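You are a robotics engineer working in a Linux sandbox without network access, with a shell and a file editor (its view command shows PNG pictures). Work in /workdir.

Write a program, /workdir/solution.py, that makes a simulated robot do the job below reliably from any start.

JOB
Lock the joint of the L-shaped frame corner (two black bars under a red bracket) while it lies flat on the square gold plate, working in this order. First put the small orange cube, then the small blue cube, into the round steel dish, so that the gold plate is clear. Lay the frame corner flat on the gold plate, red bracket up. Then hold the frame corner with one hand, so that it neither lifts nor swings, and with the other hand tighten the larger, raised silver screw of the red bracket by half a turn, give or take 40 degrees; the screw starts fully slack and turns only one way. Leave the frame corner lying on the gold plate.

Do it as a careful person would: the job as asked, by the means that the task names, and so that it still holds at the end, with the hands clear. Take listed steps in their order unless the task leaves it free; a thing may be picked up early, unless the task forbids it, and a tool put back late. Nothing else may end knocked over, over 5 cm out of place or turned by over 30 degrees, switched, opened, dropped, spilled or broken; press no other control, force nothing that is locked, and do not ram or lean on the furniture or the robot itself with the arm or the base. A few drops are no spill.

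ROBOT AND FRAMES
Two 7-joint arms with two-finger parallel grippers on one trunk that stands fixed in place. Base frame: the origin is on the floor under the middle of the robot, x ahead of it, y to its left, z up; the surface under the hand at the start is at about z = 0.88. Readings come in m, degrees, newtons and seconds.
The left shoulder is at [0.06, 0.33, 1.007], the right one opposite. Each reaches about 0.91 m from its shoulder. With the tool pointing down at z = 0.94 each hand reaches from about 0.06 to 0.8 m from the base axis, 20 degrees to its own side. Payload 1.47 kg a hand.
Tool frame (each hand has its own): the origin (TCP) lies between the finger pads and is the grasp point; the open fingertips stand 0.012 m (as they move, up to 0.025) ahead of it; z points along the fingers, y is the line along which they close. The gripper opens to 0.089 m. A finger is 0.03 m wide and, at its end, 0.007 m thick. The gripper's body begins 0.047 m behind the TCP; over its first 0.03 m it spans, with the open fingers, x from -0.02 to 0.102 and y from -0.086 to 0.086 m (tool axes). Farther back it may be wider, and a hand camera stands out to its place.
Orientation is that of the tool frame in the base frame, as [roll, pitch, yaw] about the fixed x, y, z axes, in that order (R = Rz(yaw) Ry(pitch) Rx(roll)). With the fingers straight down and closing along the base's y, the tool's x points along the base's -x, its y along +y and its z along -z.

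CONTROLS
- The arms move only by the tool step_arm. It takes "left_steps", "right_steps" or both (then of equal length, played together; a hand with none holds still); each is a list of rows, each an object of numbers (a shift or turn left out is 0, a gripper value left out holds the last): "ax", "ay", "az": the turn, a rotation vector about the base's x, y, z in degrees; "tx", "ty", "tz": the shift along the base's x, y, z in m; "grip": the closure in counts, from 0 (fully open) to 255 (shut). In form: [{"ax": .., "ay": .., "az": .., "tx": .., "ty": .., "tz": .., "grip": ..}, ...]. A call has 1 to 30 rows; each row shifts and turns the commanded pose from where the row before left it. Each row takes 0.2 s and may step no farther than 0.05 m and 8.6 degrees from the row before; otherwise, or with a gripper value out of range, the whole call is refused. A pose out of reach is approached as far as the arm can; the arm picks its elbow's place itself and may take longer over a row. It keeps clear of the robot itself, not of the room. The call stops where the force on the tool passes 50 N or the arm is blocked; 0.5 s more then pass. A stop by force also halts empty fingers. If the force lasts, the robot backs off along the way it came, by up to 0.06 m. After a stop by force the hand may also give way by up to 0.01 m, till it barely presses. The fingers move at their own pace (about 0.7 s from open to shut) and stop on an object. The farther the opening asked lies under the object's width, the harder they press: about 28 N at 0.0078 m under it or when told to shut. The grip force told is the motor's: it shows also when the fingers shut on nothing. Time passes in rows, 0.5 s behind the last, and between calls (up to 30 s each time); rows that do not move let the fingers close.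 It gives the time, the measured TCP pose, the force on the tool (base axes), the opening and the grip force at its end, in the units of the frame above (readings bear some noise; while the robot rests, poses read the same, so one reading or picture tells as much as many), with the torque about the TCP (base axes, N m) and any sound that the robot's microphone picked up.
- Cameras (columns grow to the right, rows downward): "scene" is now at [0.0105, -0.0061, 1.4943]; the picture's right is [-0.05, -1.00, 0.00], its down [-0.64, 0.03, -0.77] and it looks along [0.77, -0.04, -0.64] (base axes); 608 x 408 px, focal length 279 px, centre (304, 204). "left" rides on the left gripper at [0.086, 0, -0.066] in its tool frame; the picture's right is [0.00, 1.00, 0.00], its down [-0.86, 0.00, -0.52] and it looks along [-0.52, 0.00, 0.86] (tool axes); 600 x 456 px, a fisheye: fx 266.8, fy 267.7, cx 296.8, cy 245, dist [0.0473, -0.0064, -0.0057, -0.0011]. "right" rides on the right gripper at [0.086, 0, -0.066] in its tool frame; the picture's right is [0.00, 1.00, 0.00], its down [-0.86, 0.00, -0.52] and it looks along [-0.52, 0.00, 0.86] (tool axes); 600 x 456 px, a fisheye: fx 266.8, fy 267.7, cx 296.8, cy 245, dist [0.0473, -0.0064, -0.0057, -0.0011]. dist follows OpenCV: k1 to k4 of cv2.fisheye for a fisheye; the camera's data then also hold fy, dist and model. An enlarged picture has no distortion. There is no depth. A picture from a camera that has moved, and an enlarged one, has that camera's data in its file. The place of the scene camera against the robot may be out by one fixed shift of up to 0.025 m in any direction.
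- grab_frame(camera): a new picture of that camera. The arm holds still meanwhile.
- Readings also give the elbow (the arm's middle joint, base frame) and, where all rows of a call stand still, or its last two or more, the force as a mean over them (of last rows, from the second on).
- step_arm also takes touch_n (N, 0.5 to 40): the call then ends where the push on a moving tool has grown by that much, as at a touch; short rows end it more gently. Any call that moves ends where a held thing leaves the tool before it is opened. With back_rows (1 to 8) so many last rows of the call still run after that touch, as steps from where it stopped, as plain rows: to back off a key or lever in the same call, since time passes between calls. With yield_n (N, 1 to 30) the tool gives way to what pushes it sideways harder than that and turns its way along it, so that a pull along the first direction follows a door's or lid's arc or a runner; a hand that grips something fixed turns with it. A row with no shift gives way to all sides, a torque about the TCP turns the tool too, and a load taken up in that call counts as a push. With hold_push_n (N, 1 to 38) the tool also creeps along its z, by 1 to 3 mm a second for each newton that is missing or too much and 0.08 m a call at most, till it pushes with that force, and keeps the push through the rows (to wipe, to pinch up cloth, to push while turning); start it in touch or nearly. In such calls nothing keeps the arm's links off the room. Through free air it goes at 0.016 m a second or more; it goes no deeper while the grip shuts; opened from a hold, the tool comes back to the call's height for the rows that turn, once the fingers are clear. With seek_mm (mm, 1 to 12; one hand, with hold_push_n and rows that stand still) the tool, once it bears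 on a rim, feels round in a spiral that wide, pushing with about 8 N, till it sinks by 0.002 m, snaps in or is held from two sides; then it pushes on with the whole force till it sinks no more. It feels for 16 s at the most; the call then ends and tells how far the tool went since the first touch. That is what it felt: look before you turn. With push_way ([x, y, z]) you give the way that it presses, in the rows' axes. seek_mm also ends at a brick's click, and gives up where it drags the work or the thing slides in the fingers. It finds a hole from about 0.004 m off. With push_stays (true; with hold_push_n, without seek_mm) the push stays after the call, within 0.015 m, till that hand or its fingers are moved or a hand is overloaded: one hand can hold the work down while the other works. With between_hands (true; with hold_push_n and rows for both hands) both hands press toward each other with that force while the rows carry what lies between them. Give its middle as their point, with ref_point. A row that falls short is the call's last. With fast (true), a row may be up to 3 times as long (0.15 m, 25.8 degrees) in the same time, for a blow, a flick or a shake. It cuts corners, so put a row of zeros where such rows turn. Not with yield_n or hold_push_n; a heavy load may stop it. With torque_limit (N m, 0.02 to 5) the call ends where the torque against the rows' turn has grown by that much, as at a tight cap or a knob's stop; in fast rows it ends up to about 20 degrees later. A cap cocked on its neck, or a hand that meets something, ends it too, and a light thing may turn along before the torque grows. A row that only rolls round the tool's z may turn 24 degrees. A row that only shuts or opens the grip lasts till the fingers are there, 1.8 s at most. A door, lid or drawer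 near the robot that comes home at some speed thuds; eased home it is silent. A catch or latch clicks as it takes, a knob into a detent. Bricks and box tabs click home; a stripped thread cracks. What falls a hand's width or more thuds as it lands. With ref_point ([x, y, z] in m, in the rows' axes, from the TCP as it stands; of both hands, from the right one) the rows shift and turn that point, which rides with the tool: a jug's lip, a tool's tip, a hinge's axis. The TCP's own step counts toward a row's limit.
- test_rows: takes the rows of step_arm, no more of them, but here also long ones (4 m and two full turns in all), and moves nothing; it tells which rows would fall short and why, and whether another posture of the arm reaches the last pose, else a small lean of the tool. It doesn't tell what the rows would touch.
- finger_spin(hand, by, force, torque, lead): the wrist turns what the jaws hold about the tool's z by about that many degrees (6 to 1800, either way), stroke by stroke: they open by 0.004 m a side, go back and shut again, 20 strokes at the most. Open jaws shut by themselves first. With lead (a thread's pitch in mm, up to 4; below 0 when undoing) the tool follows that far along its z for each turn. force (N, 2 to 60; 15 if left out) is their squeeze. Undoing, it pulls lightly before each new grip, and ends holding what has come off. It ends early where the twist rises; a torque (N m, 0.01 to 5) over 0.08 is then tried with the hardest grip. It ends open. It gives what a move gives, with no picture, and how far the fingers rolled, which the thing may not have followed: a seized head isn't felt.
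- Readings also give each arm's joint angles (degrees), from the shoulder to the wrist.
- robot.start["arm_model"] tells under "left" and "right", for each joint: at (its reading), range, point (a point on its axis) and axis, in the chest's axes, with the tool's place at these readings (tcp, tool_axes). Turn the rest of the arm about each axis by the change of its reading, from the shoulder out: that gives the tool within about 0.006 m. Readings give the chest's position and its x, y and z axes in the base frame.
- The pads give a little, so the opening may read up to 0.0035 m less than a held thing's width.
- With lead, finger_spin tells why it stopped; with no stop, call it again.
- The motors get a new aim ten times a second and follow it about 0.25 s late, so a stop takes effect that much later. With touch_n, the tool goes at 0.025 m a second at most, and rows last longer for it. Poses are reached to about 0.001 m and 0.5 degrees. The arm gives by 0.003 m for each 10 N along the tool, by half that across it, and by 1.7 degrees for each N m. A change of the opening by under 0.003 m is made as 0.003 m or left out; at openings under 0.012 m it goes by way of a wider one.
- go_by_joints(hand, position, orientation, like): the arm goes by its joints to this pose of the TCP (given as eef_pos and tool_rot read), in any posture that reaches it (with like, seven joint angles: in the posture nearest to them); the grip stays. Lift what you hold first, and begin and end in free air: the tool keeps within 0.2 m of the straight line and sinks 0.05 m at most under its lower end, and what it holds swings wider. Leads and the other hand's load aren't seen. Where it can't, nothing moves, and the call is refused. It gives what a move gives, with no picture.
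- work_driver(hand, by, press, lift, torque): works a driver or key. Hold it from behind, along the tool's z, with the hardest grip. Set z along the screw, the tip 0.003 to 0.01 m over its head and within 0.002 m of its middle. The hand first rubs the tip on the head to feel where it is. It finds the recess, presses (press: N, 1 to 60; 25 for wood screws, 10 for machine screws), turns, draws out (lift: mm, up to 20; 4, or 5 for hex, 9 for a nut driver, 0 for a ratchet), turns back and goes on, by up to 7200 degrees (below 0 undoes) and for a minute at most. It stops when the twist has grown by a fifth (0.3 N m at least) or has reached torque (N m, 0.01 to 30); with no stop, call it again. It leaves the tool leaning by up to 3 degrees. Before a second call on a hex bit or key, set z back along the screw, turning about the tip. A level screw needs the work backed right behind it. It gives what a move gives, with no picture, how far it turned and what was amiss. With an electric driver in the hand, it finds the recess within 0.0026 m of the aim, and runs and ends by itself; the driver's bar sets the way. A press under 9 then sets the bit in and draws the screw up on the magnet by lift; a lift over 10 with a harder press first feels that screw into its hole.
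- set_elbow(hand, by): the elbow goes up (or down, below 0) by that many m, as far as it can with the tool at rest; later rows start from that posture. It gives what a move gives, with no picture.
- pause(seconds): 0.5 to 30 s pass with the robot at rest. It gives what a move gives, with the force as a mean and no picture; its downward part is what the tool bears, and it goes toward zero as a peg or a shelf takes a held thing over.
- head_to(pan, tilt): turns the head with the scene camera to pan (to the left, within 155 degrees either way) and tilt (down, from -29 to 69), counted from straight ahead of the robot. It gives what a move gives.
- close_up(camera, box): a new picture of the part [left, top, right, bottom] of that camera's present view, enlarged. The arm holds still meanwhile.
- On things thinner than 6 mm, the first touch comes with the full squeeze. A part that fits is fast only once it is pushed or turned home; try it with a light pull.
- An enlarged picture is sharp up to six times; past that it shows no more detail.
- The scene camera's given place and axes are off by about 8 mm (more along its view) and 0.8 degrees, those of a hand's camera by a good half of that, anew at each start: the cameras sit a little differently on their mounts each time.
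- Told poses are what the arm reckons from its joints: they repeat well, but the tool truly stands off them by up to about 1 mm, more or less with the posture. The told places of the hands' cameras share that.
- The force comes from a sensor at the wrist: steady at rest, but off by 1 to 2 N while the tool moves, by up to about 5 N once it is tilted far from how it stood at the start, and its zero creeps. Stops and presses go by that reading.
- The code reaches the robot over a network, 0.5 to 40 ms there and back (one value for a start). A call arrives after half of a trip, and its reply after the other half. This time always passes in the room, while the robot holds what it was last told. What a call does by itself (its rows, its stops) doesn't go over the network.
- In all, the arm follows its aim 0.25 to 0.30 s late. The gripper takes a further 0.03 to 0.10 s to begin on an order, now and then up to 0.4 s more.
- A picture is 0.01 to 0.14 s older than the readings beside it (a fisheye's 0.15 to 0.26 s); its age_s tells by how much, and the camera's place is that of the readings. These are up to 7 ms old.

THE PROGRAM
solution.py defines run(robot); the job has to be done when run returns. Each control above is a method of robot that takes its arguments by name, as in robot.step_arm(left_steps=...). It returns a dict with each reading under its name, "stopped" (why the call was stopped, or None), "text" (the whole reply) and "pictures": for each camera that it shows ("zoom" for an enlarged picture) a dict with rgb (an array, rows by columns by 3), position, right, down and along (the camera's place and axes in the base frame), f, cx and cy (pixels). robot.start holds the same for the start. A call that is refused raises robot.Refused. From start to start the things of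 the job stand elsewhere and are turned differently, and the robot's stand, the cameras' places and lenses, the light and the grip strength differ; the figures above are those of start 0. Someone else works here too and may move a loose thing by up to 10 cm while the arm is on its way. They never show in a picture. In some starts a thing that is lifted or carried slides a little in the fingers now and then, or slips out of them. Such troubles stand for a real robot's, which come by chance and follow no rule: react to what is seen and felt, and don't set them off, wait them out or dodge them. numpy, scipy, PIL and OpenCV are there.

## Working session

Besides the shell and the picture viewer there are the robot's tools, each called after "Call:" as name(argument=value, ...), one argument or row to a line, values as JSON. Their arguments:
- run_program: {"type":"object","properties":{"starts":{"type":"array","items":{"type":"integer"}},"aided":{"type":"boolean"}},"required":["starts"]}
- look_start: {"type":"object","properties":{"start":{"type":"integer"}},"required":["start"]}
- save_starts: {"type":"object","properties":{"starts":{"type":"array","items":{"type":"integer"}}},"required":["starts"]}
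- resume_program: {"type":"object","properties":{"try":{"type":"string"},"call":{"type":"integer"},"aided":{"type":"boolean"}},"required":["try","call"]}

Start 0 reads:
time_s: 0.0
left_eef_pos: [0.3695, 0.13, 1.1923]
left_tool_rot: [-180.0, 0.1, -180.0]
left_wrist_force: [0.0, 0.0, 0.0]
left_torque: [0.0, 0.0, 0.0]
left_gripper_width: 0.0888
left_grasp_force: 0.1
left_joint angles: [58.6, -17.6, -19.5, 96.2, -5.9, 100.3, -141.1]
left_elbow: [0.0541, 0.3739, 1.3009]
right_eef_pos: [0.3203, -0.2256, 1.1843]
right_tool_rot: [-180.0, 0.0, 179.9]
right_wrist_force: [0.0, 0.0, 0.0]
right_torque: [0.0, 0.0, 0.0]
right_gripper_width: 0.0888
right_grasp_force: 0.1
right_joint angles: [67.0, -38.4, -24.7, 109.4, -15.7, 105.9, -137.1]
right_elbow: [0.0238, -0.4721, 1.266]
chest position: [0.0, -0.0001, 1.007]
chest axes: [[1.0, -0.0002, 0.0], [0.0002, 1.0, 0.0], [0.0, 0.0, 1.0]]
head pan, tilt: [-3.1, 39.6]
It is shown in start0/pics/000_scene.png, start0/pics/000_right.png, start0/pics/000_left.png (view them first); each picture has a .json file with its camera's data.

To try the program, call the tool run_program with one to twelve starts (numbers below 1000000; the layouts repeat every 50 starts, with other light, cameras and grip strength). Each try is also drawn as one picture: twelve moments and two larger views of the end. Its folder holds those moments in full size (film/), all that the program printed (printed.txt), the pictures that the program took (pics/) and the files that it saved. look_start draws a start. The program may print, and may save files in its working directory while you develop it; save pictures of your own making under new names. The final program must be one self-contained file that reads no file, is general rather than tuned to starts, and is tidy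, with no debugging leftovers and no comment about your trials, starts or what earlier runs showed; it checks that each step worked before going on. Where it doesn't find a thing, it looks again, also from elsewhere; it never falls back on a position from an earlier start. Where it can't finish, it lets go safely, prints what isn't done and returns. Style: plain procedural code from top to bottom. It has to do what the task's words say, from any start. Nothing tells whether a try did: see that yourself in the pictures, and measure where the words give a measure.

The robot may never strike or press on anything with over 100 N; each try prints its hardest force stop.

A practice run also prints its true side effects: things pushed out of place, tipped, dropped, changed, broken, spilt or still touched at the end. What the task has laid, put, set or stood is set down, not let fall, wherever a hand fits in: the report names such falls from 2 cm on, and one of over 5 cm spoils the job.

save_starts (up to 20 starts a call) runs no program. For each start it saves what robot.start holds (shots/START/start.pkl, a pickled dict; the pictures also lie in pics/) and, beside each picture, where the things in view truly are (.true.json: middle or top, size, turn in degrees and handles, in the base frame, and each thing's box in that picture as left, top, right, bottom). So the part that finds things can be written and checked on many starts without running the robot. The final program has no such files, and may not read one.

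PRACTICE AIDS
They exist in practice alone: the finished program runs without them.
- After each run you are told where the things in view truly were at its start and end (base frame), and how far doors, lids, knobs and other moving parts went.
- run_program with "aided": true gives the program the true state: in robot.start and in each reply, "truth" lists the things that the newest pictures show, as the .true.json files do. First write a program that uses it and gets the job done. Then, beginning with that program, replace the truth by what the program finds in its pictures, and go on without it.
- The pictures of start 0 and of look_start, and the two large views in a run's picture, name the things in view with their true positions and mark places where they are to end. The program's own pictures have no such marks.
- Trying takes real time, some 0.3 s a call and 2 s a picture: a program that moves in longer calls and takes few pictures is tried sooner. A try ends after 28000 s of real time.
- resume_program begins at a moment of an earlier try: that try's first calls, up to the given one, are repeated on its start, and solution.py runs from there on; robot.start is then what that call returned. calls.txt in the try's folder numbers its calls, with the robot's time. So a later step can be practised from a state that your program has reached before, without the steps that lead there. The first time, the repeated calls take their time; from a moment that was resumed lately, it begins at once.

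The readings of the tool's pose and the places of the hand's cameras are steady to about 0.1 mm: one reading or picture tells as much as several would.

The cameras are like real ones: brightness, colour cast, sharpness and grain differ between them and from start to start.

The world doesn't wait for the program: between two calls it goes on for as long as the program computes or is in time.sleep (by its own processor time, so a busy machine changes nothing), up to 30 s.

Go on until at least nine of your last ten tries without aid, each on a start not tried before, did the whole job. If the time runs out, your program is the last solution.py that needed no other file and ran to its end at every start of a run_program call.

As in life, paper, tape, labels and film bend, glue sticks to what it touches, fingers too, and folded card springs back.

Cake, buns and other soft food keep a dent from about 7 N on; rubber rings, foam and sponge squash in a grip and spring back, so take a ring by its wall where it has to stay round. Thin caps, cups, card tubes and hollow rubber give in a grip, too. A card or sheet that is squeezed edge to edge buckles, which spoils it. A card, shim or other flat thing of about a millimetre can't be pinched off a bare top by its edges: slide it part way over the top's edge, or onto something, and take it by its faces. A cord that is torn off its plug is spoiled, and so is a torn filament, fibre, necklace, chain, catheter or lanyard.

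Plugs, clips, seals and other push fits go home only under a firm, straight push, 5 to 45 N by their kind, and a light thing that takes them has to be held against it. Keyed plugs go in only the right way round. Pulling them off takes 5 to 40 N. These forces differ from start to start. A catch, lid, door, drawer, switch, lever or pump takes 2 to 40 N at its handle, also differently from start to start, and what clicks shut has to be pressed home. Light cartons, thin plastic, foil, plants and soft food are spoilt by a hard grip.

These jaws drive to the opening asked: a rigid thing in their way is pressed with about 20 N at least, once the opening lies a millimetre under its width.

```bash
cd /workdir; ls -laR . | head -50; cat start0/pics/*.json; nproc; python3 -c "import cv2, scipy, numpy; print(cv2.__version__, scipy.__version__, numpy.__version__)"
```

```text
.:
total 16
drwxr-xr-x  4 agent agent 4096 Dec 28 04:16 .
drwxr-xr-x 22 root  root  4096 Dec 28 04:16 ..
drwxr-xr-x  2 agent agent 4096 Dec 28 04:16 pics
drwxr-xr-x  3 agent agent 4096 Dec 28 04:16 start0

./pics:
total 8
drwxr-xr-x 2 agent agent 4096 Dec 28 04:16 .
drwxr-xr-x 4 agent agent 4096 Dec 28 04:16 ..

./start0:
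total 12
drwxr-xr-x 3 agent agent 4096 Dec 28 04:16 .
drwxr-xr-x 4 agent agent 4096 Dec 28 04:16 ..
drwxr-xr-x 2 agent agent 4096 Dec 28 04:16 pics

./start0/pics:
total 1156
drwxr-xr-x 2 agent agent   4096 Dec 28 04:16 .
drwxr-xr-x 3 agent agent   4096 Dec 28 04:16 ..
-rw-r--r-- 1 agent agent    271 Jan  1  1970 000_left.json
-rw-r--r-- 1 agent agent 363920 Jan  1  1970 000_left.png
-rw-r--r-- 1 agent agent    269 Jan  1  1970 000_right.json
-rw-r--r-- 1 agent agent 374480 Jan  1  1970 000_right.png
-rw-r--r-- 1 agent agent    200 Jan  1  1970 000_scene.json
-rw-r--r-- 1 agent agent 421011 Jan  1  1970 000_scene.png
{"position": [0.2839, 0.1301, 1.2591], "right": [-0.0008, 1.0, 0.0004], "down": [0.855, 0.0004, 0.5186], "along": [0.5186, 0.0007, -0.855], "f": 266.8, "cx": 296.8, "cy": 245.0, "fy": 267.7, "dist": [0.0473, -0.0064, -0.0057, -0.0011], "model": "fisheye", "age_s": 0.209}{"position": [0.2344, -0.2256, 1.2513], "right": [0.0008, 1.0, 0.0005], "down": [0.8562, -0.001, 0.5167], "along": [0.5167, 0.0, -0.8562], "f": 266.8, "cx": 296.8, "cy": 245.0, "fy": 267.7, "dist": [0.0473, -0.0064, -0.0057, -0.0011], "model": "fisheye", "age_s": 0.24}{"position": [0.0105, -0.0061, 1.4943], "right": [-0.0543, -0.9985, 0.0], "down": [-0.6364, 0.0346, -0.7706], "along": [0.7695, -0.0418, -0.6373], "f": 279.4, "cx": 304.0, "cy": 204.0, "age_s": 0.086}2
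4.12.0 1.16.1 2.3.5
```

View /workdir/start0/pics/000_scene.png

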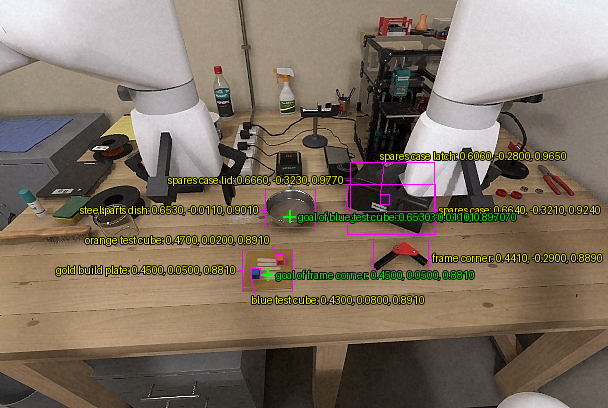

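View /workdir/start0/pics/000_right.png

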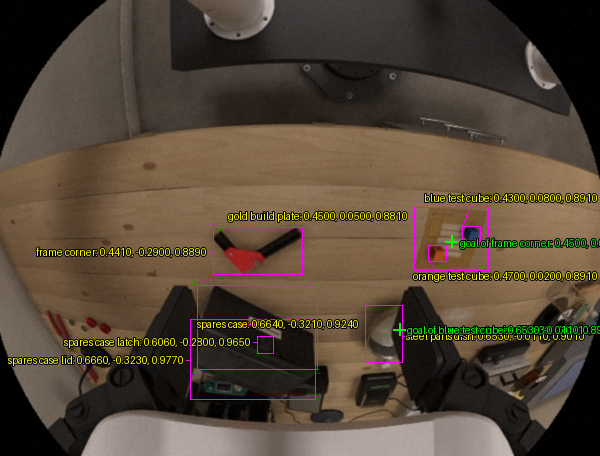

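View /workdir/start0/pics/000_left.png

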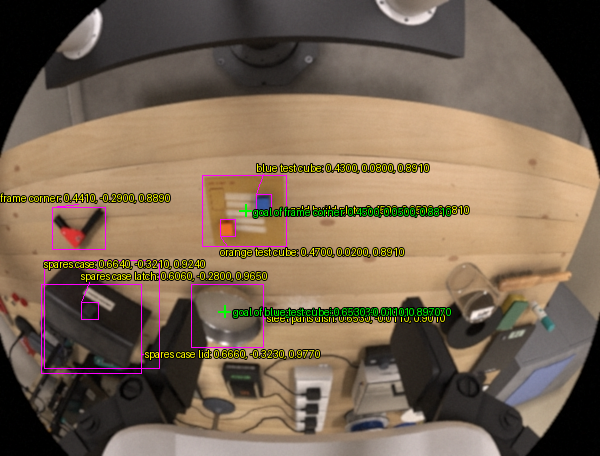

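Call:
save_starts(
  starts=[0,1,2,3,4,5,6,7,8,9,10,11,12,13,14,15,16,17,18,19],
)

```text
shots/0: start.pkl, pics/000_scene.true.json, pics/000_right.true.json, pics/000_left.true.json
shots/1: start.pkl, pics/000_scene.true.json, pics/000_right.true.json, pics/000_left.true.json
shots/2: start.pkl, pics/000_scene.true.json, pics/000_right.true.json, pics/000_left.true.json
shots/3: start.pkl, pics/000_scene.true.json, pics/000_right.true.json, pics/000_left.true.json
shots/4: start.pkl, pics/000_scene.true.json, pics/000_right.true.json, pics/000_left.true.json
shots/5: start.pkl, pics/000_scene.true.json, pics/000_right.true.json, pics/000_left.true.json
shots/6: start.pkl, pics/000_scene.true.json, pics/000_right.true.json, pics/000_left.true.json
shots/7: start.pkl, pics/000_scene.true.json, pics/000_right.true.json, pics/000_left.true.json
shots/8: start.pkl, pics/000_scene.true.json, pics/000_right.true.json, pics/000_left.true.json
shots/9: start.pkl, pics/000_scene.true.json, pics/000_right.true.json, pics/000_left.true.json
shots/10: start.pkl, pics/000_scene.true.json, pics/000_right.true.json, pics/000_left.true.json
shots/11: start.pkl, pics/000_scene.true.json, pics/000_right.true.json, pics/000_left.true.json
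shots/12: start.pkl, pics/000_scene.true.json, pics/000_right.true.json, pics/000_left.true.json
shots/13: start.pkl, pics/000_scene.true.json, pics/000_right.true.json, pics/000_left.true.json
shots/14: start.pkl, pics/000_scene.true.json, pics/000_right.true.json, pics/000_left.true.json
shots/15: start.pkl, pics/000_scene.true.json, pics/000_right.true.json, pics/000_left.true.json
shots/16: start.pkl, pics/000_scene.true.json, pics/000_right.true.json, pics/000_left.true.json
shots/17: start.pkl, pics/000_scene.true.json, pics/000_right.true.json, pics/000_left.true.json
shots/18: start.pkl, pics/000_scene.true.json, pics/000_right.true.json, pics/000_left.true.json
shots/19: start.pkl, pics/000_scene.true.json, pics/000_right.true.json, pics/000_left.true.json
```

```bash
cd /workdir; ls shots/0 shots/0/pics; cat shots/0/pics/000_scene.true.json; echo; python3 -c "
import pickle
d=pickle.load(open('shots/0/start.pkl','rb'))
for k,v in d.items():
    if k=='pictures':
        for c,p in v.items(): print(c,{a:(b if a!='rgb' else b.shape) for a,b in p.items()})
    else: print(k,repr(v))
"
```

```text
shots/0:
pics
start.pkl

shots/0/pics:
000_left.json
000_left.png
000_left.true.json
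000_right.json
000_right.png
000_right.true.json
000_scene.json
000_scene.png
000_scene.true.json
{"time_s": 0.0, "things": [{"name": "orange test cube", "centre": [0.47, 0.02, 0.891], "size": [0.02, 0.02, 0.02], "yaw": -90.0, "tilt": 0, "foot_top_z": [0.881, 0.901], "box": [276, 254, 284, 265]}, {"name": "steel parts dish", "centre": [0.653, -0.011, 0.901], "size": [0.15, 0.146, 0.042], "yaw": 167.0, "tilt": 0, "foot_top_z": [0.88, 0.922], "box": [265, 189, 315, 227]}, {"name": "blue test cube", "centre": [0.43, 0.08, 0.891], "size": [0.02, 0.02, 0.02], "yaw": -90.0, "tilt": 0, "foot_top_z": [0.881, 0.901], "box": [251, 268, 260, 279]}, {"name": "frame corner", "centre": [0.441, -0.29, 0.889], "size": [0.12, 0.078, 0.019], "yaw": 124.0, "tilt": 0, "foot_top_z": [0.88, 0.899], "box": [373, 241, 428, 271]}, {"name": "gold build plate", "top": [0.45, 0.05, 0.881], "size": [0.11, 0.11], "yaw": -90.0}, {"name": "gold build plate", "centre": [0.45, 0.05, 0.881], "size": [0.122, 0.122, 0.001], "yaw": -90.0, "tilt": 0, "foot_top_z": [0.88, 0.881], "box": [242, 249, 292, 291]}, {"name": "spares case latch", "centre": [0.606, -0.28, 0.965], "handles": [[0.602, -0.277, 0.965]], "moves": "slides", "axis": [-0.58, -0.82, 0.0], "now": 0.0, "shut_open": [0.0, 0.026], "box": [380, 194, 389, 204]}, {"name": "spares case lid", "centre": [0.666, -0.323, 0.977], "handles": [[0.643, -0.233, 0.974]], "moves": "turns", "axis": [0.58, 0.82, 0.0], "pivot": [0.721, -0.361, 0.968], "now": -0.0, "shut_open": [0.0, 96.0], "box": [350, 162, 434, 211]}, {"name": "spares case", "centre": [0.664, -0.321, 0.924], "size": [0.23, 0.134, 0.088], "yaw": -125.0, "tilt": 0, "foot_top_z": [0.88, 0.968], "box": [347, 184, 435, 234]}]}
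stopped None
text 'time_s: 0.0\nleft_eef_pos: [0.3695, 0.13, 1.1923]\nleft_tool_rot: [-180.0, 0.1, -180.0]\nleft_wrist_force: [0.0, 0.0, 0.0]\nleft_torque: [0.0, 0.0, 0.0]\nleft_gripper_width: 0.0888\nleft_grasp_force: 0.1\nleft_joint angles: [58.6, -17.6, -19.5, 96.2, -5.9, 100.3, -141.1]\nleft_elbow: [0.0541, 0.3739, 1.3009]\nright_eef_pos: [0.3203, -0.2256, 1.1843]\nright_tool_rot: [-180.0, 0.0, 179.9]\nright_wrist_force: [0.0, 0.0, 0.0]\nright_torque: [0.0, 0.0, 0.0]\nright_gripper_width: 0.0888\nright_grasp_force: 0.1\nright_joint angles: [67.0, -38.4, -24.7, 109.4, -15.7, 105.9, -137.1]\nright_elbow: [0.0238, -0.4721, 1.266]\nchest position: [0.0, -0.0001, 1.007]\nchest axes: [[1.0, -0.0002, 0.0], [0.0002, 1.0, 0.0], [0.0, 0.0, 1.0]]\nhead pan, tilt: [-3.1, 39.6]'
time_s 0.0
left_eef_pos [0.3695, 0.13, 1.1923]
left_tool_rot [-180.0, 0.1, -180.0]
left_wrist_force [0.0, 0.0, 0.0]
left_torque [0.0, 0.0, 0.0]
left_gripper_width 0.0888
left_grasp_force 0.1
left_joint angles [58.6, -17.6, -19.5, 96.2, -5.9, 100.3, -141.1]
left_elbow [0.0541, 0.3739, 1.3009]
right_eef_pos [0.3203, -0.2256, 1.1843]
right_tool_rot [-180.0, 0.0, 179.9]
right_wrist_force [0.0, 0.0, 0.0]
right_torque [0.0, 0.0, 0.0]
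right_gripper_width 0.0888
right_grasp_force 0.1
right_joint angles [67.0, -38.4, -24.7, 109.4, -15.7, 105.9, -137.1]
right_elbow [0.0238, -0.4721, 1.266]
chest position [0.0, -0.0001, 1.007]
chest axes [[1.0, -0.0002, 0.0], [0.0002, 1.0, 0.0], [0.0, 0.0, 1.0]]
head pan, tilt [-3.1, 39.6]
scene {'position': array([ 0.0105, -0.0061,  1.4943]), 'right': array([-0.0543, -0.9985,  0.    ]), 'down': array([-0.6364,  0.0346, -0.7706]), 'along': array([ 0.7695, -0.0418, -0.6373]), 'f': 279.4, 'cx': 304.0, 'cy': 204.0, 'age_s': 0.086, 'rgb': (408, 608, 3)}
right {'position': array([ 0.2344, -0.2256,  1.2513]), 'right': array([8.e-04, 1.e+00, 5.e-04]), 'down': array([ 0.8562, -0.001 ,  0.5167]), 'along': array([ 0.5167,  0.    , -0.8562]), 'f': 266.8, 'cx': 296.8, 'cy': 245.0, 'fy': 267.7, 'dist': array([ 0.0473, -0.0064, -0.0057, -0.0011]), 'model': 'fisheye', 'age_s': 0.24, 'rgb': (456, 600, 3)}
left {'position': array([0.2839, 0.1301, 1.2591]), 'right': array([-8.e-04,  1.e+00,  4.e-04]), 'down': array([8.550e-01, 4.000e-04, 5.186e-01]), 'along': array([ 5.186e-01,  7.000e-04, -8.550e-01]), 'f': 266.8, 'cx': 296.8, 'cy': 245.0, 'fy': 267.7, 'dist': array([ 0.0473, -0.0064, -0.0057, -0.0011]), 'model': 'fisheye', 'age_s': 0.209, 'rgb': (456, 600, 3)}
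arm_model {'left': {'at': [58.58, -17.56, -19.49, 96.15, -5.94, 100.33, -141.09], 'range': [[-175.0, 175.0], [-116.0, 118.0], [-175.0, 175.0], [-3.0, 181.0], [-175.0, 175.0], [-95.0, 178.0], [-175.0, 175.0]], 'point': [[0.06, 0.33, 0.0], [0.06, 0.33, 0.0], [0.0139, 0.4055, 0.2793], [0.0535, 0.3743, 0.2943], [0.3099, 0.1778, 0.432], [0.3099, 0.1778, 0.432], [0.3692, 0.1301, 0.3351]], 'axis': [[0.0, 0.0, -1.0], [0.8534, 0.5213, 0.0], [0.1573, -0.2575, -0.9534], [0.6387, 0.7628, -0.1007], [-0.7657, 0.6173, -0.1806], [0.6274, 0.7787, 0.001], [-0.0016, 0.0, 1.0]], 'slides': [False, False, False, False, False, False, False], 'tcp': [0.3694, 0.1301, 0.1853], 'tool_axes': [[-1.0, -0.0008, -0.0016], [-0.0008, 1.0, 0.0], [0.0016, 0.0, -1.0]]}, 'right': {'at': [67.03, -38.44, -24.73, 109.39, -15.67, 105.85, -137.14], 'range': [[-175.0, 175.0], [-116.0, 118.0], [-175.0, 175.0], [-3.0, 181.0], [-175.0, 175.0], [-95.0, 178.0], [-175.0, 175.0]], 'point': [[0.06, -0.33, 0.0], [0.06, -0.33, 0.0], [-0.0111, -0.4977, 0.2295], [0.0237, -0.4719, 0.2591], [0.2648, -0.2771, 0.4243], [0.2648, -0.2771, 0.4243], [0.3204, -0.2255, 0.3272]], 'axis': [[0.0, 0.0, 1.0], [-0.9207, 0.3902, 0.0], [-0.2426, -0.5724, 0.7833], [-0.7084, 0.6562, 0.2601], [0.7058, 0.6539, 0.2726], [-0.6797, 0.7335, 0.0003], [-0.0007, -0.0002, -1.0]], 'slides': [False, False, False, False, False, False, False], 'tcp': [0.3203, -0.2255, 0.1774], 'tool_axes': [[-1.0, 0.0007, 0.0007], [0.0007, 1.0, -0.0002], [-0.0007, -0.0002, -1.0]]}}
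```

```bash
cd /workdir; cat > summ.py <<'E'
import pickle, json, glob, sys
import numpy as np
for s in sorted([int(x.split('/')[1]) for x in glob.glob('shots/*')]):
    d=pickle.load(open(f'shots/{s}/start.pkl','rb'))
    th={}
    for c in ['scene','left','right']:
        for t in json.load(open(f'shots/{s}/pics/000_{c}.true.json'))['things']:
            if 'centre' in t: th[t['name']]=t
    print(s,'L',d['left_eef_pos'],'R',d['right_eef_pos'],d['head pan, tilt'], d['chest position'])
    for n,t in sorted(th.items()):
        if 'size' in t: print('    ',n,t['centre'],t['size'],t['yaw'],t['tilt'],t['foot_top_z'])
E
python3 summ.py
python3 -c "
from PIL import Image
for k in range(3):
    W=Image.new('RGB',(608*3,408*3))
    for i in range(9):
        s=k*9+i
        if s>19: break
        W.paste(Image.open(f'shots/{s}/pics/000_scene.png'),((i%3)*608,(i//3)*408))
    W.save(f'pics/m{k}.png')
"
```

```text
0 L [0.3695, 0.13, 1.1923] R [0.3203, -0.2256, 1.1843] [-3.1, 39.6] [0.0, -0.0001, 1.007]
     blue test cube [0.43, 0.08, 0.891] [0.02, 0.02, 0.02] -90.0 0 [0.881, 0.901]
     frame corner [0.441, -0.29, 0.889] [0.12, 0.078, 0.019] 124.0 0 [0.88, 0.899]
     gold build plate [0.45, 0.05, 0.881] [0.122, 0.122, 0.001] -90.0 0 [0.88, 0.881]
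     orange test cube [0.47, 0.02, 0.891] [0.02, 0.02, 0.02] -90.0 0 [0.881, 0.901]
     spares case [0.664, -0.321, 0.924] [0.23, 0.134, 0.088] -125.0 0 [0.88, 0.968]
     steel parts dish [0.653, -0.011, 0.901] [0.15, 0.146, 0.042] 167.0 0 [0.88, 0.922]
1 L [0.3755, 0.1069, 1.241] R [0.3176, -0.228, 1.1459] [-28.8, 49.0] [0.0, 0.0001, 1.0069]
     blue test cube [0.43, 0.03, 0.891] [0.02, 0.02, 0.02] -90.0 0 [0.881, 0.901]
     frame corner [0.356, -0.202, 0.889] [0.12, 0.078, 0.019] -155.0 0 [0.88, 0.899]
     gold build plate [0.45, 0.0, 0.881] [0.122, 0.122, 0.001] -90.0 0 [0.88, 0.881]
     orange test cube [0.47, -0.03, 0.891] [0.02, 0.02, 0.02] -90.0 0 [0.881, 0.901]
     spares case [0.664, -0.371, 0.924] [0.23, 0.134, 0.088] -125.0 0 [0.88, 0.968]
     steel parts dish [0.621, -0.079, 0.901] [0.15, 0.146, 0.042] -27.0 0 [0.88, 0.922]
2 L [0.3757, 0.1114, 1.222] R [0.3348, -0.2034, 1.1976] [-7.6, 55.8] [-0.0002, -0.0001, 1.0069]
     blue test cube [0.38, 0.03, 0.891] [0.02, 0.02, 0.02] -90.0 0 [0.881, 0.901]
     frame corner [0.28, -0.145, 0.889] [0.12, 0.078, 0.019] 26.0 0 [0.88, 0.899]
     gold build plate [0.4, 0.0, 0.881] [0.122, 0.122, 0.001] -90.0 0 [0.88, 0.881]
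     orange test cube [0.42, -0.03, 0.891] [0.02, 0.02, 0.02] -90.0 0 [0.881, 0.901]
     spares case [0.614, -0.371, 0.924] [0.23, 0.134, 0.088] -125.0 0 [0.88, 0.968]
     steel parts dish [0.569, -0.026, 0.901] [0.15, 0.146, 0.042] -100.0 0 [0.88, 0.922]
3 L [0.3782, 0.1029, 1.2102] R [0.3559, -0.1628, 1.1981] [-17.6, 45.2] [-0.0002, -0.0, 1.0071]
     blue test cube [0.48, 0.08, 0.891] [0.02, 0.02, 0.02] -90.0 0 [0.881, 0.901]
     frame corner [0.503, -0.205, 0.889] [0.12, 0.078, 0.019] 89.0 0 [0.88, 0.899]
     gold build plate [0.5, 0.05, 0.881] [0.122, 0.122, 0.001] -90.0 0 [0.88, 0.881]
     orange test cube [0.52, 0.02, 0.891] [0.02, 0.02, 0.02] -90.0 0 [0.881, 0.901]
     steel parts dish [0.642, -0.064, 0.901] [0.15, 0.146, 0.042] 93.0 0 [0.88, 0.922]
4 L [0.3844, 0.0738, 1.1695] R [0.3127, -0.2358, 1.2193] [-0.2, 40.5] [0.0002, 0.0, 1.0069]
     blue test cube [0.43, 0.03, 0.891] [0.02, 0.02, 0.02] -90.0 0 [0.881, 0.901]
     frame corner [0.428, -0.234, 0.889] [0.12, 0.078, 0.019] 21.0 0 [0.88, 0.899]
     gold build plate [0.45, 0.0, 0.881] [0.122, 0.122, 0.001] -90.0 0 [0.88, 0.881]
     orange test cube [0.47, -0.03, 0.891] [0.02, 0.02, 0.02] -90.0 0 [0.881, 0.901]
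     steel parts dish [0.631, -0.03, 0.901] [0.15, 0.146, 0.042] 136.0 0 [0.88, 0.922]
5 L [0.3805, 0.0911, 1.2249] R [0.3279, -0.214, 1.1657] [-19.3, 47.0] [0.0, 0.0, 1.0072]
     blue test cube [0.43, 0.08, 0.891] [0.02, 0.02, 0.02] -90.0 0 [0.881, 0.901]
     frame corner [0.38, -0.299, 0.889] [0.12, 0.078, 0.019] -169.0 0 [0.88, 0.899]
     gold build plate [0.45, 0.05, 0.881] [0.122, 0.122, 0.001] -90.0 0 [0.88, 0.881]
     orange test cube [0.47, 0.02, 0.891] [0.02, 0.02, 0.02] -90.0 0 [0.881, 0.901]
     spares case [0.664, -0.321, 0.924] [0.23, 0.134, 0.088] -125.0 0 [0.88, 0.968]
     steel parts dish [0.659, -0.057, 0.901] [0.15, 0.146, 0.042] 158.0 0 [0.88, 0.922]
6 L [0.3566, 0.1615, 1.2172] R [0.3829, -0.0824, 1.198] [7.0, 58.3] [-0.0, 0.0, 1.0071]
     blue test cube [0.43, 0.08, 0.891] [0.02, 0.02, 0.02] -90.0 0 [0.881, 0.901]
     frame corner [0.323, 0.035, 0.889] [0.12, 0.078, 0.019] 99.0 0 [0.88, 0.899]
     gold build plate [0.45, 0.05, 0.881] [0.122, 0.122, 0.001] -90.0 0 [0.88, 0.881]
     orange test cube [0.47, 0.02, 0.891] [0.02, 0.02, 0.02] -90.0 0 [0.881, 0.901]
     steel parts dish [0.668, 0.151, 0.901] [0.15, 0.146, 0.042] 46.0 0 [0.88, 0.922]
7 L [0.373, 0.1185, 1.1423] R [0.3671, -0.1366, 1.1682] [-11.8, 41.0] [0.0001, 0.0001, 1.0068]
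     blue test cube [0.48, 0.08, 0.891] [0.02, 0.02, 0.02] -90.0 0 [0.881, 0.901]
     frame corner [0.527, -0.114, 0.889] [0.12, 0.078, 0.019] 24.0 0 [0.88, 0.899]
     gold build plate [0.5, 0.05, 0.881] [0.122, 0.122, 0.001] -90.0 0 [0.88, 0.881]
     orange test cube [0.52, 0.02, 0.891] [0.02, 0.02, 0.02] -90.0 0 [0.881, 0.901]
     steel parts dish [0.723, 0.02, 0.901] [0.15, 0.146, 0.042] -174.0 0 [0.88, 0.922]
8 L [0.3837, 0.0786, 1.1901] R [0.3214, -0.2231, 1.2297] [1.3, 46.7] [-0.0001, 0.0, 1.0069]
     blue test cube [0.38, 0.08, 0.891] [0.02, 0.02, 0.02] -90.0 0 [0.881, 0.901]
     frame corner [0.294, -0.251, 0.889] [0.12, 0.078, 0.019] 105.0 0 [0.88, 0.899]
     gold build plate [0.4, 0.05, 0.881] [0.122, 0.122, 0.001] -90.0 0 [0.88, 0.881]
     orange test cube [0.42, 0.02, 0.891] [0.02, 0.02, 0.02] -90.0 0 [0.881, 0.901]
     spares case [0.614, -0.321, 0.924] [0.23, 0.134, 0.088] -125.0 0 [0.88, 0.968]
     steel parts dish [0.572, 0.07, 0.901] [0.15, 0.146, 0.042] 169.0 0 [0.88, 0.922]
9 L [0.3805, 0.0926, 1.1549] R [0.3222, -0.2227, 1.1772] [4.0, 42.8] [-0.0, -0.0001, 1.0069]
     blue test cube [0.43, 0.03, 0.891] [0.02, 0.02, 0.02] -90.0 0 [0.881, 0.901]
     frame corner [0.36, -0.262, 0.889] [0.12, 0.078, 0.019] 124.0 0 [0.88, 0.899]
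     gold build plate [0.45, 0.0, 0.881] [0.122, 0.122, 0.001] -90.0 0 [0.88, 0.881]
     orange test cube [0.47, -0.03, 0.891] [0.02, 0.02, 0.02] -90.0 0 [0.881, 0.901]
     steel parts dish [0.647, 0.021, 0.901] [0.15, 0.146, 0.042] -64.0 0 [0.88, 0.922]
10 L [0.3819, 0.0843, 1.2293] R [0.3166, -0.2298, 1.2229] [-20.4, 55.6] [0.0001, -0.0001, 1.007]
     blue test cube [0.43, 0.08, 0.891] [0.02, 0.02, 0.02] -90.0 0 [0.881, 0.901]
     frame corner [0.385, -0.353, 0.889] [0.12, 0.078, 0.019] -113.0 0 [0.88, 0.899]
     gold build plate [0.45, 0.05, 0.881] [0.122, 0.122, 0.001] -90.0 0 [0.88, 0.881]
     orange test cube [0.47, 0.02, 0.891] [0.02, 0.02, 0.02] -90.0 0 [0.881, 0.901]
     steel parts dish [0.594, -0.021, 0.901] [0.15, 0.146, 0.042] -175.0 0 [0.88, 0.922]
11 L [0.342, 0.1904, 1.1851] R [0.3785, -0.1012, 1.1912] [-14.3, 47.2] [0.0, -0.0002, 1.007]
     blue test cube [0.48, 0.13, 0.891] [0.02, 0.02, 0.02] -90.0 0 [0.881, 0.901]
     frame corner [0.426, -0.15, 0.889] [0.12, 0.078, 0.019] -164.0 0 [0.88, 0.899]
     gold build plate [0.5, 0.1, 0.881] [0.122, 0.122, 0.001] -90.0 0 [0.88, 0.881]
     orange test cube [0.52, 0.07, 0.891] [0.02, 0.02, 0.02] -90.0 0 [0.881, 0.901]
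     steel parts dish [0.684, 0.067, 0.901] [0.15, 0.146, 0.042] 109.0 0 [0.88, 0.922]
12 L [0.3492, 0.177, 1.2066] R [0.3507, -0.1731, 1.1415] [-8.1, 46.2] [-0.0, 0.0, 1.0069]
     blue test cube [0.48, 0.08, 0.891] [0.02, 0.02, 0.02] -90.0 0 [0.881, 0.901]
     frame corner [0.492, -0.117, 0.889] [0.12, 0.078, 0.019] -20.0 0 [0.88, 0.899]
     gold build plate [0.5, 0.05, 0.881] [0.122, 0.122, 0.001] -90.0 0 [0.88, 0.881]
     orange test cube [0.52, 0.02, 0.891] [0.02, 0.02, 0.02] -90.0 0 [0.881, 0.901]
     steel parts dish [0.699, 0.069, 0.901] [0.15, 0.146, 0.042] 159.0 0 [0.88, 0.922]
13 L [0.3793, 0.0981, 1.1879] R [0.3479, -0.1796, 1.1788] [4.5, 55.9] [-0.0001, 0.0001, 1.0069]
     blue test cube [0.48, 0.03, 0.891] [0.02, 0.02, 0.02] -90.0 0 [0.881, 0.901]
     frame corner [0.373, -0.086, 0.889] [0.12, 0.078, 0.019] -83.0 0 [0.88, 0.899]
     gold build plate [0.5, 0.0, 0.881] [0.122, 0.122, 0.001] -90.0 0 [0.88, 0.881]
     orange test cube [0.52, -0.03, 0.891] [0.02, 0.02, 0.02] -90.0 0 [0.881, 0.901]
     steel parts dish [0.659, -0.069, 0.901] [0.15, 0.146, 0.042] 102.0 0 [0.88, 0.922]
14 L [0.3496, 0.1765, 1.1943] R [0.3661, -0.1397, 1.1337] [-10.0, 50.5] [-0.0, -0.0, 1.007]
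     blue test cube [0.43, 0.08, 0.891] [0.02, 0.02, 0.02] -90.0 0 [0.881, 0.901]
     frame corner [0.611, -0.058, 0.889] [0.12, 0.078, 0.019] -13.0 0 [0.88, 0.899]
     gold build plate [0.45, 0.05, 0.881] [0.122, 0.122, 0.001] -90.0 0 [0.88, 0.881]
     orange test cube [0.47, 0.02, 0.891] [0.02, 0.02, 0.02] -90.0 0 [0.881, 0.901]
     spares case [0.664, -0.321, 0.924] [0.23, 0.134, 0.088] -125.0 0 [0.88, 0.968]
     steel parts dish [0.65, 0.156, 0.901] [0.15, 0.146, 0.042] -157.0 0 [0.88, 0.922]
15 L [0.3244, 0.2196, 1.2288] R [0.3807, -0.0926, 1.2051] [25.9, 52.7] [-0.0001, -0.0001, 1.0069]
     blue test cube [0.43, 0.08, 0.891] [0.02, 0.02, 0.02] -90.0 0 [0.881, 0.901]
     frame corner [0.308, 0.031, 0.889] [0.12, 0.078, 0.019] -91.0 0 [0.88, 0.899]
     gold build plate [0.45, 0.05, 0.881] [0.122, 0.122, 0.001] -90.0 0 [0.88, 0.881]
     orange test cube [0.47, 0.02, 0.891] [0.02, 0.02, 0.02] -90.0 0 [0.881, 0.901]
     steel parts dish [0.611, 0.067, 0.901] [0.15, 0.146, 0.042] 175.0 0 [0.88, 0.922]
16 L [0.3865, 0.0625, 1.1686] R [0.3378, -0.1974, 1.1352] [-17.5, 49.4] [0.0, -0.0002, 1.0071]
     blue test cube [0.38, 0.08, 0.891] [0.02, 0.02, 0.02] -90.0 0 [0.881, 0.901]
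     frame corner [0.343, -0.247, 0.889] [0.12, 0.078, 0.019] 34.0 0 [0.88, 0.899]
     gold build plate [0.4, 0.05, 0.881] [0.122, 0.122, 0.001] -90.0 0 [0.88, 0.881]
     orange test cube [0.42, 0.02, 0.891] [0.02, 0.02, 0.02] -90.0 0 [0.881, 0.901]
     spares case [0.614, -0.321, 0.924] [0.23, 0.134, 0.088] -125.0 0 [0.88, 0.968]
     steel parts dish [0.54, -0.062, 0.901] [0.15, 0.146, 0.042] 91.0 0 [0.88, 0.922]
17 L [0.3653, 0.139, 1.2392] R [0.3749, -0.1128, 1.1677] [-3.3, 44.5] [0.0, 0.0001, 1.0069]
     blue test cube [0.48, 0.08, 0.891] [0.02, 0.02, 0.02] -90.0 0 [0.881, 0.901]
     frame corner [0.472, -0.133, 0.889] [0.12, 0.078, 0.019] -177.0 0 [0.88, 0.899]
     gold build plate [0.5, 0.05, 0.881] [0.122, 0.122, 0.001] -90.0 0 [0.88, 0.881]
     orange test cube [0.52, 0.02, 0.891] [0.02, 0.02, 0.02] -90.0 0 [0.881, 0.901]
     steel parts dish [0.674, 0.098, 0.901] [0.15, 0.146, 0.042] 97.0 0 [0.88, 0.922]
18 L [0.3835, 0.0795, 1.1833] R [0.3358, -0.2013, 1.2119] [0.9, 56.3] [-0.0, -0.0001, 1.007]
     blue test cube [0.43, 0.08, 0.891] [0.02, 0.02, 0.02] -90.0 0 [0.881, 0.901]
     frame corner [0.437, -0.218, 0.889] [0.12, 0.078, 0.019] 44.0 0 [0.88, 0.899]
     gold build plate [0.45, 0.05, 0.881] [0.122, 0.122, 0.001] -90.0 0 [0.88, 0.881]
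     orange test cube [0.47, 0.02, 0.891] [0.02, 0.02, 0.02] -90.0 0 [0.881, 0.901]
     steel parts dish [0.602, 0.078, 0.901] [0.15, 0.146, 0.042] -175.0 0 [0.88, 0.922]
19 L [0.3641, 0.1451, 1.2235] R [0.3339, -0.2045, 1.1427] [-6.3, 52.8] [0.0003, -0.0, 1.0069]
     blue test cube [0.43, 0.03, 0.891] [0.02, 0.02, 0.02] -90.0 0 [0.881, 0.901]
     frame corner [0.355, -0.122, 0.889] [0.12, 0.078, 0.019] -18.0 0 [0.88, 0.899]
     gold build plate [0.45, 0.0, 0.881] [0.122, 0.122, 0.001] -90.0 0 [0.88, 0.881]
     orange test cube [0.47, -0.03, 0.891] [0.02, 0.02, 0.02] -90.0 0 [0.881, 0.901]
     spares case [0.664, -0.371, 0.924] [0.23, 0.134, 0.088] -125.0 0 [0.88, 0.968]
     steel parts dish [0.66, -0.031, 0.901] [0.15, 0.146, 0.042] -31.0 0 [0.88, 0.922]
```

View /workdir/pics/m0.png

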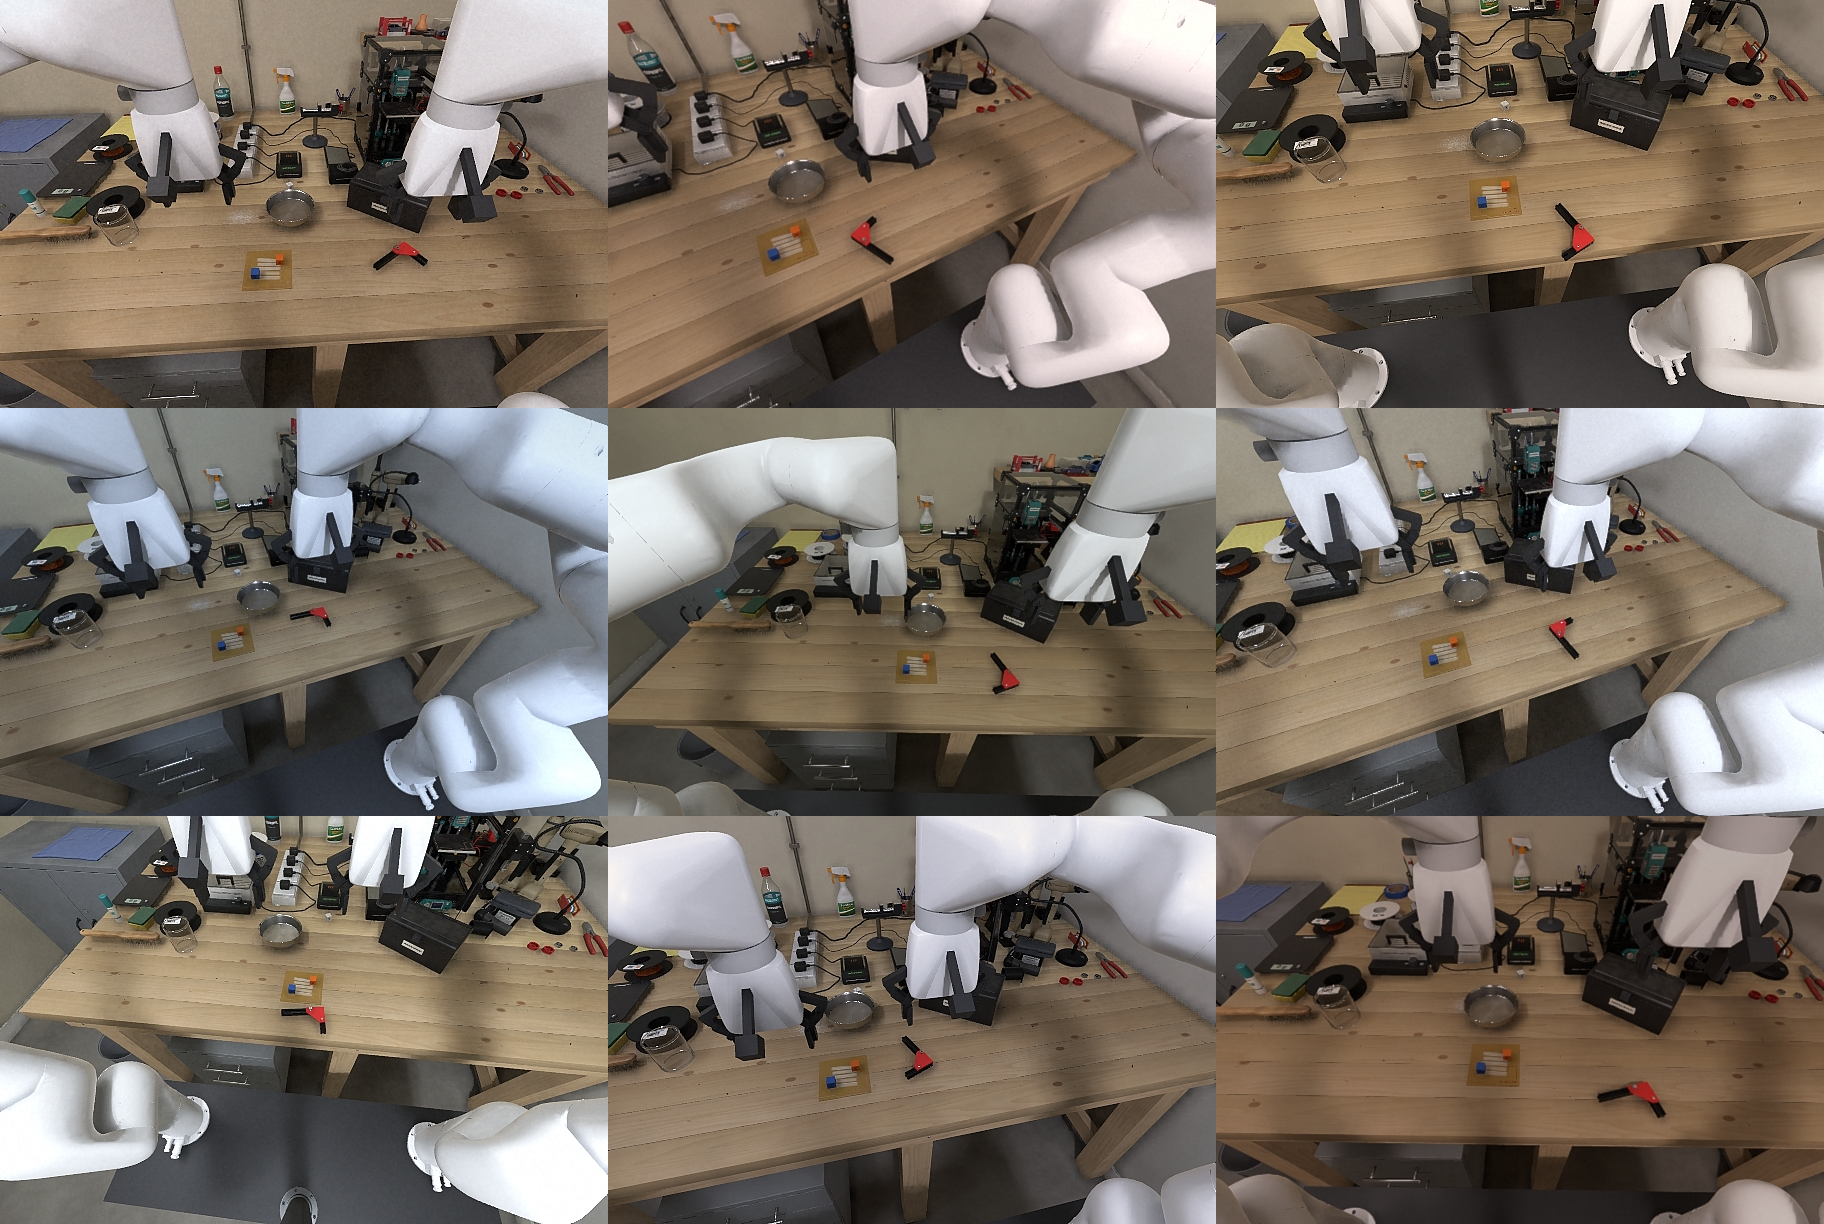

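```bash
cd /workdir; cat > solution.py <<'E'
import numpy as np, json
from scipy.spatial.transform import Rotation as Rot
from PIL import Image
S={}
def upd(r):
    S.update(r); return r
def pose(h):
    return np.array(S[h+'_eef_pos']), Rot.from_euler('xyz',S[h+'_tool_rot'],degrees=True)
def down(yaw):
    return Rot.from_euler('xyz',[180,0,180+yaw],degrees=True)
def move(robot,h,p,R,grip=None,**kw):
    p0,R0=pose(h)
    d=np.array(p)-p0; rv=(R*R0.inv()).as_rotvec(degrees=True)
    n=int(max(1,np.ceil(np.linalg.norm(d)/0.03),np.ceil(np.linalg.norm(rv)/8)))
    row=dict(tx=d[0]/n,ty=d[1]/n,tz=d[2]/n,ax=rv[0]/n,ay=rv[1]/n,az=rv[2]/n)
    row={k:float(v) for k,v in row.items()}
    if grip is not None: row['grip']=grip
    return upd(robot.step_arm(**{h+'_steps':[row]*n},**kw))
def run(robot):
    upd(robot.start)
    T={t['name']:t for t in robot.start['truth'] if 'centre' in t}
    print(robot.start['truth'])
    c=np.array(T['frame corner']['centre'])
    r=move(robot,'right',c+[0.0,0,0.10],down(0))
    print(r['text']); print(r.keys(), r['pictures'].keys())
    r=robot.grab_frame(camera='right'); print(r['text']); print(r.keys())
    r=robot.close_up(camera='right',box=[200,150,400,300]); print(r['text']); print({k:v for k,v in r['pictures']['zoom'].items() if k!='rgb'}, r['pictures']['zoom']['rgb'].shape)
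    r=move(robot,'right',c+[0.07,0,0.06],down(0))
    r=robot.grab_frame(camera='right')
    r=robot.close_up(camera='right',box=[200,50,400,200])
    r=move(robot,'right',c+[0.0,0,0.035],down(0))
    r=robot.grab_frame(camera='right')
    r=robot.close_up(camera='right',box=[200,200,400,350])
    r=robot.close_up(camera='scene',box=[360,220,440,290]); print({k:v for k,v in r['pictures']['zoom'].items() if k!='rgb'}, r['pictures']['zoom']['rgb'].shape)
    r=move(robot,'right',c+[0.0,0,0.2],down(0),grip=255)
    r=robot.grab_frame(camera='right')
    r=robot.close_up(camera='scene',box=[330,100,530,300])
    print(r['truth'])
E
```

```text
(no output)
```

Call:
run_program(
  starts=[0],
  aided=true,
)

```text
start 0: the program ran to its end; ended at 7 s after 13 calls; force stops 0; side effects: none; picture: runs/002_start0/film.png
truly, at the start (base frame, m): orange test cube middle [0.47, 0.02, 0.891], turned -90.0 degrees; steel parts dish middle [0.653, -0.011, 0.901], turned 167.0 degrees; blue test cube middle [0.43, 0.08, 0.891], turned -90.0 degrees; frame corner middle [0.441, -0.29, 0.889], turned 124.0 degrees; gold build plate top [0.45, 0.05, 0.881], turned -90.0 degrees; gold build plate middle [0.45, 0.05, 0.881], turned -90.0 degrees; spares case latch middle [0.606, -0.28, 0.965], slid to 0.0 (shut 0.0, open 0.026); spares case lid middle [0.666, -0.323, 0.977], turned to -0.0 degrees (shut 0.0, open 96.0); spares case middle [0.664, -0.321, 0.924], turned -125.0 degrees
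truly, at the end (base frame, m): orange test cube middle [0.47, 0.02, 0.891], turned -90.0 degrees; steel parts dish middle [0.653, -0.011, 0.901], turned 167.0 degrees; blue test cube middle [0.43, 0.08, 0.891], turned -90.0 degrees; frame corner middle [0.389, -0.262, 0.889], turned 122.0 degrees; gold build plate top [0.45, 0.05, 0.881], turned -90.0 degrees; frame corner screw middle [0.427, -0.264, 0.902], turned to 0.0 degrees (shut 0.0, open 1440.0); spares case latch middle [0.606, -0.28, 0.965], slid to 0.0 (shut 0.0, open 0.026); spares case lid middle [0.666, -0.323, 0.977], turned to -0.0 degrees (shut 0.0, open 96.0); spares case middle [0.664, -0.321, 0.924], turned -125.0 degrees; gold build plate middle [0.45, 0.05, 0.881], turned -90.0 degrees; printer door middle [0.793, -0.471, 1.053], turned to 57.1 degrees (shut 0.0, open 100.0); braided cable middle [0.834, -0.217, 0.931]; power bank middle [0.832, -0.202, 0.904], turned -90.0 degrees
truly, parts that move: spares case latch slides from 0 (shut) to 26 (open) mm: 0 at the start, 0 to 0 on the way, 0 at the end; spares case lid turns from 0 (shut) to 96 (open) degrees: -0 at the start, -0 to -0 on the way, -0 at the end; printer door turns from 0 (shut) to 100 (open) degrees: 57.1 at the start, 57.1 to 57.1 on the way, 57.1 at the end; frame corner screw turns from 0 (shut) to 1440 (open) degrees: 0 at the start, 0 to 0 on the way, 0 at the end
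71e-01, -2.000e-04,  5.150e-01]), 'along': array([ 5.150e-01,  3.000e-04, -8.571e-01]), 'f': 738.3, 'cx': 289.4, 'cy': 362.0, 'age_s': 0.233} (600, 600, 3)
{'position': array([ 0.0103, -0.0062,  1.4943]), 'right': array([-5.410e-02, -9.985e-01, -1.000e-04]), 'down': array([-0.6363,  0.0345, -0.7707]), 'along': array([ 0.7695, -0.0416, -0.6372]), 'f': 1628.7, 'cx': -255.5, 'cy': -93.3, 'age_s': 0.07} (408, 608, 3)
[{'name': 'orange test cube', 'centre': [0.47, 0.02, 0.891], 'size': [0.02, 0.02, 0.02], 'yaw': -90.0, 'tilt': 0, 'foot_top_z': [0.881, 0.901]}, {'name': 'steel parts dish', 'centre': [0.653, -0.011, 0.901], 'size': [0.15, 0.146, 0.042], 'yaw': 167.0, 'tilt': 0, 'foot_top_z': [0.88, 0.922]}, {'name': 'blue test cube', 'centre': [0.43, 0.08, 0.891], 'size': [0.02, 0.02, 0.02], 'yaw': -90.0, 'tilt': 0, 'foot_top_z': [0.881, 0.901]}, {'name': 'frame corner', 'centre': [0.389, -0.262, 0.889], 'size': [0.12, 0.078, 0.019], 'yaw': 122.0, 'tilt': 0, 'foot_top_z': [0.88, 0.899]}, {'name': 'gold build plate', 'top': [0.45, 0.05, 0.881], 'size': [0.11, 0.11], 'yaw': -90.0}, {'name': 'frame corner screw', 'centre': [0.427, -0.264, 0.902], 'moves': 'turns', 'axis': [0.0, 0.0, -1.0], 'pivot': [0.427, -0.264, 0.9], 'now': 0.0, 'shut_open': [0.0, 1440.0]}, {'name': 'spares case latch', 'centre': [0.606, -0.28, 0.965], 'handles': [[0.602, -0.277, 0.965]], 'moves': 'slides', 'axis': [-0.58, -0.82, 0.0], 'now': 0.0, 'shut_open': [0.0, 0.026]}, {'name': 'spares case lid', 'centre': [0.666, -0.323, 0.977], 'handles': [[0.643, -0.233, 0.974]], 'moves': 'turns', 'axis': [0.58, 0.82, 0.0], 'pivot': [0.721, -0.361, 0.968], 'now': -0.0, 'shut_open': [0.0, 96.0]}, {'name': 'spares case', 'centre': [0.664, -0.321, 0.924], 'size': [0.23, 0.134, 0.088], 'yaw': -125.0, 'tilt': 0, 'foot_top_z':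 [0.88, 0.968]}, {'name': 'gold build plate', 'centre': [0.45, 0.05, 0.881], 'size': [0.122, 0.122, 0.001], 'yaw': -90.0, 'tilt': 0, 'foot_top_z': [0.88, 0.881]}, {'name': 'printer door', 'centre': [0.793, -0.471, 1.053], 'handles': [[0.707, -0.43, 1.04]], 'moves': 'turns', 'axis': [0.0, 0.0, 1.0], 'pivot': [0.894, -0.533, 0.88], 'now': 57.1, 'shut_open': [0.0, 100.0]}, {'name': 'braided cable', 'centre': [0.834, -0.217, 0.931], 'corners': [[0.857, -0.234, 0.93], [0.848, -0.186, 0.93], [0.81, -0.202, 0.93], [0.826, -0.248, 0.93]], 'top_z': 0.934}, {'name': 'power bank', 'centre': [0.832, -0.202, 0.904], 'size': [0.104, 0.066, 0.048], 'yaw': -90.0, 'tilt': 0, 'foot_top_z': [0.88, 0.928]}]
```

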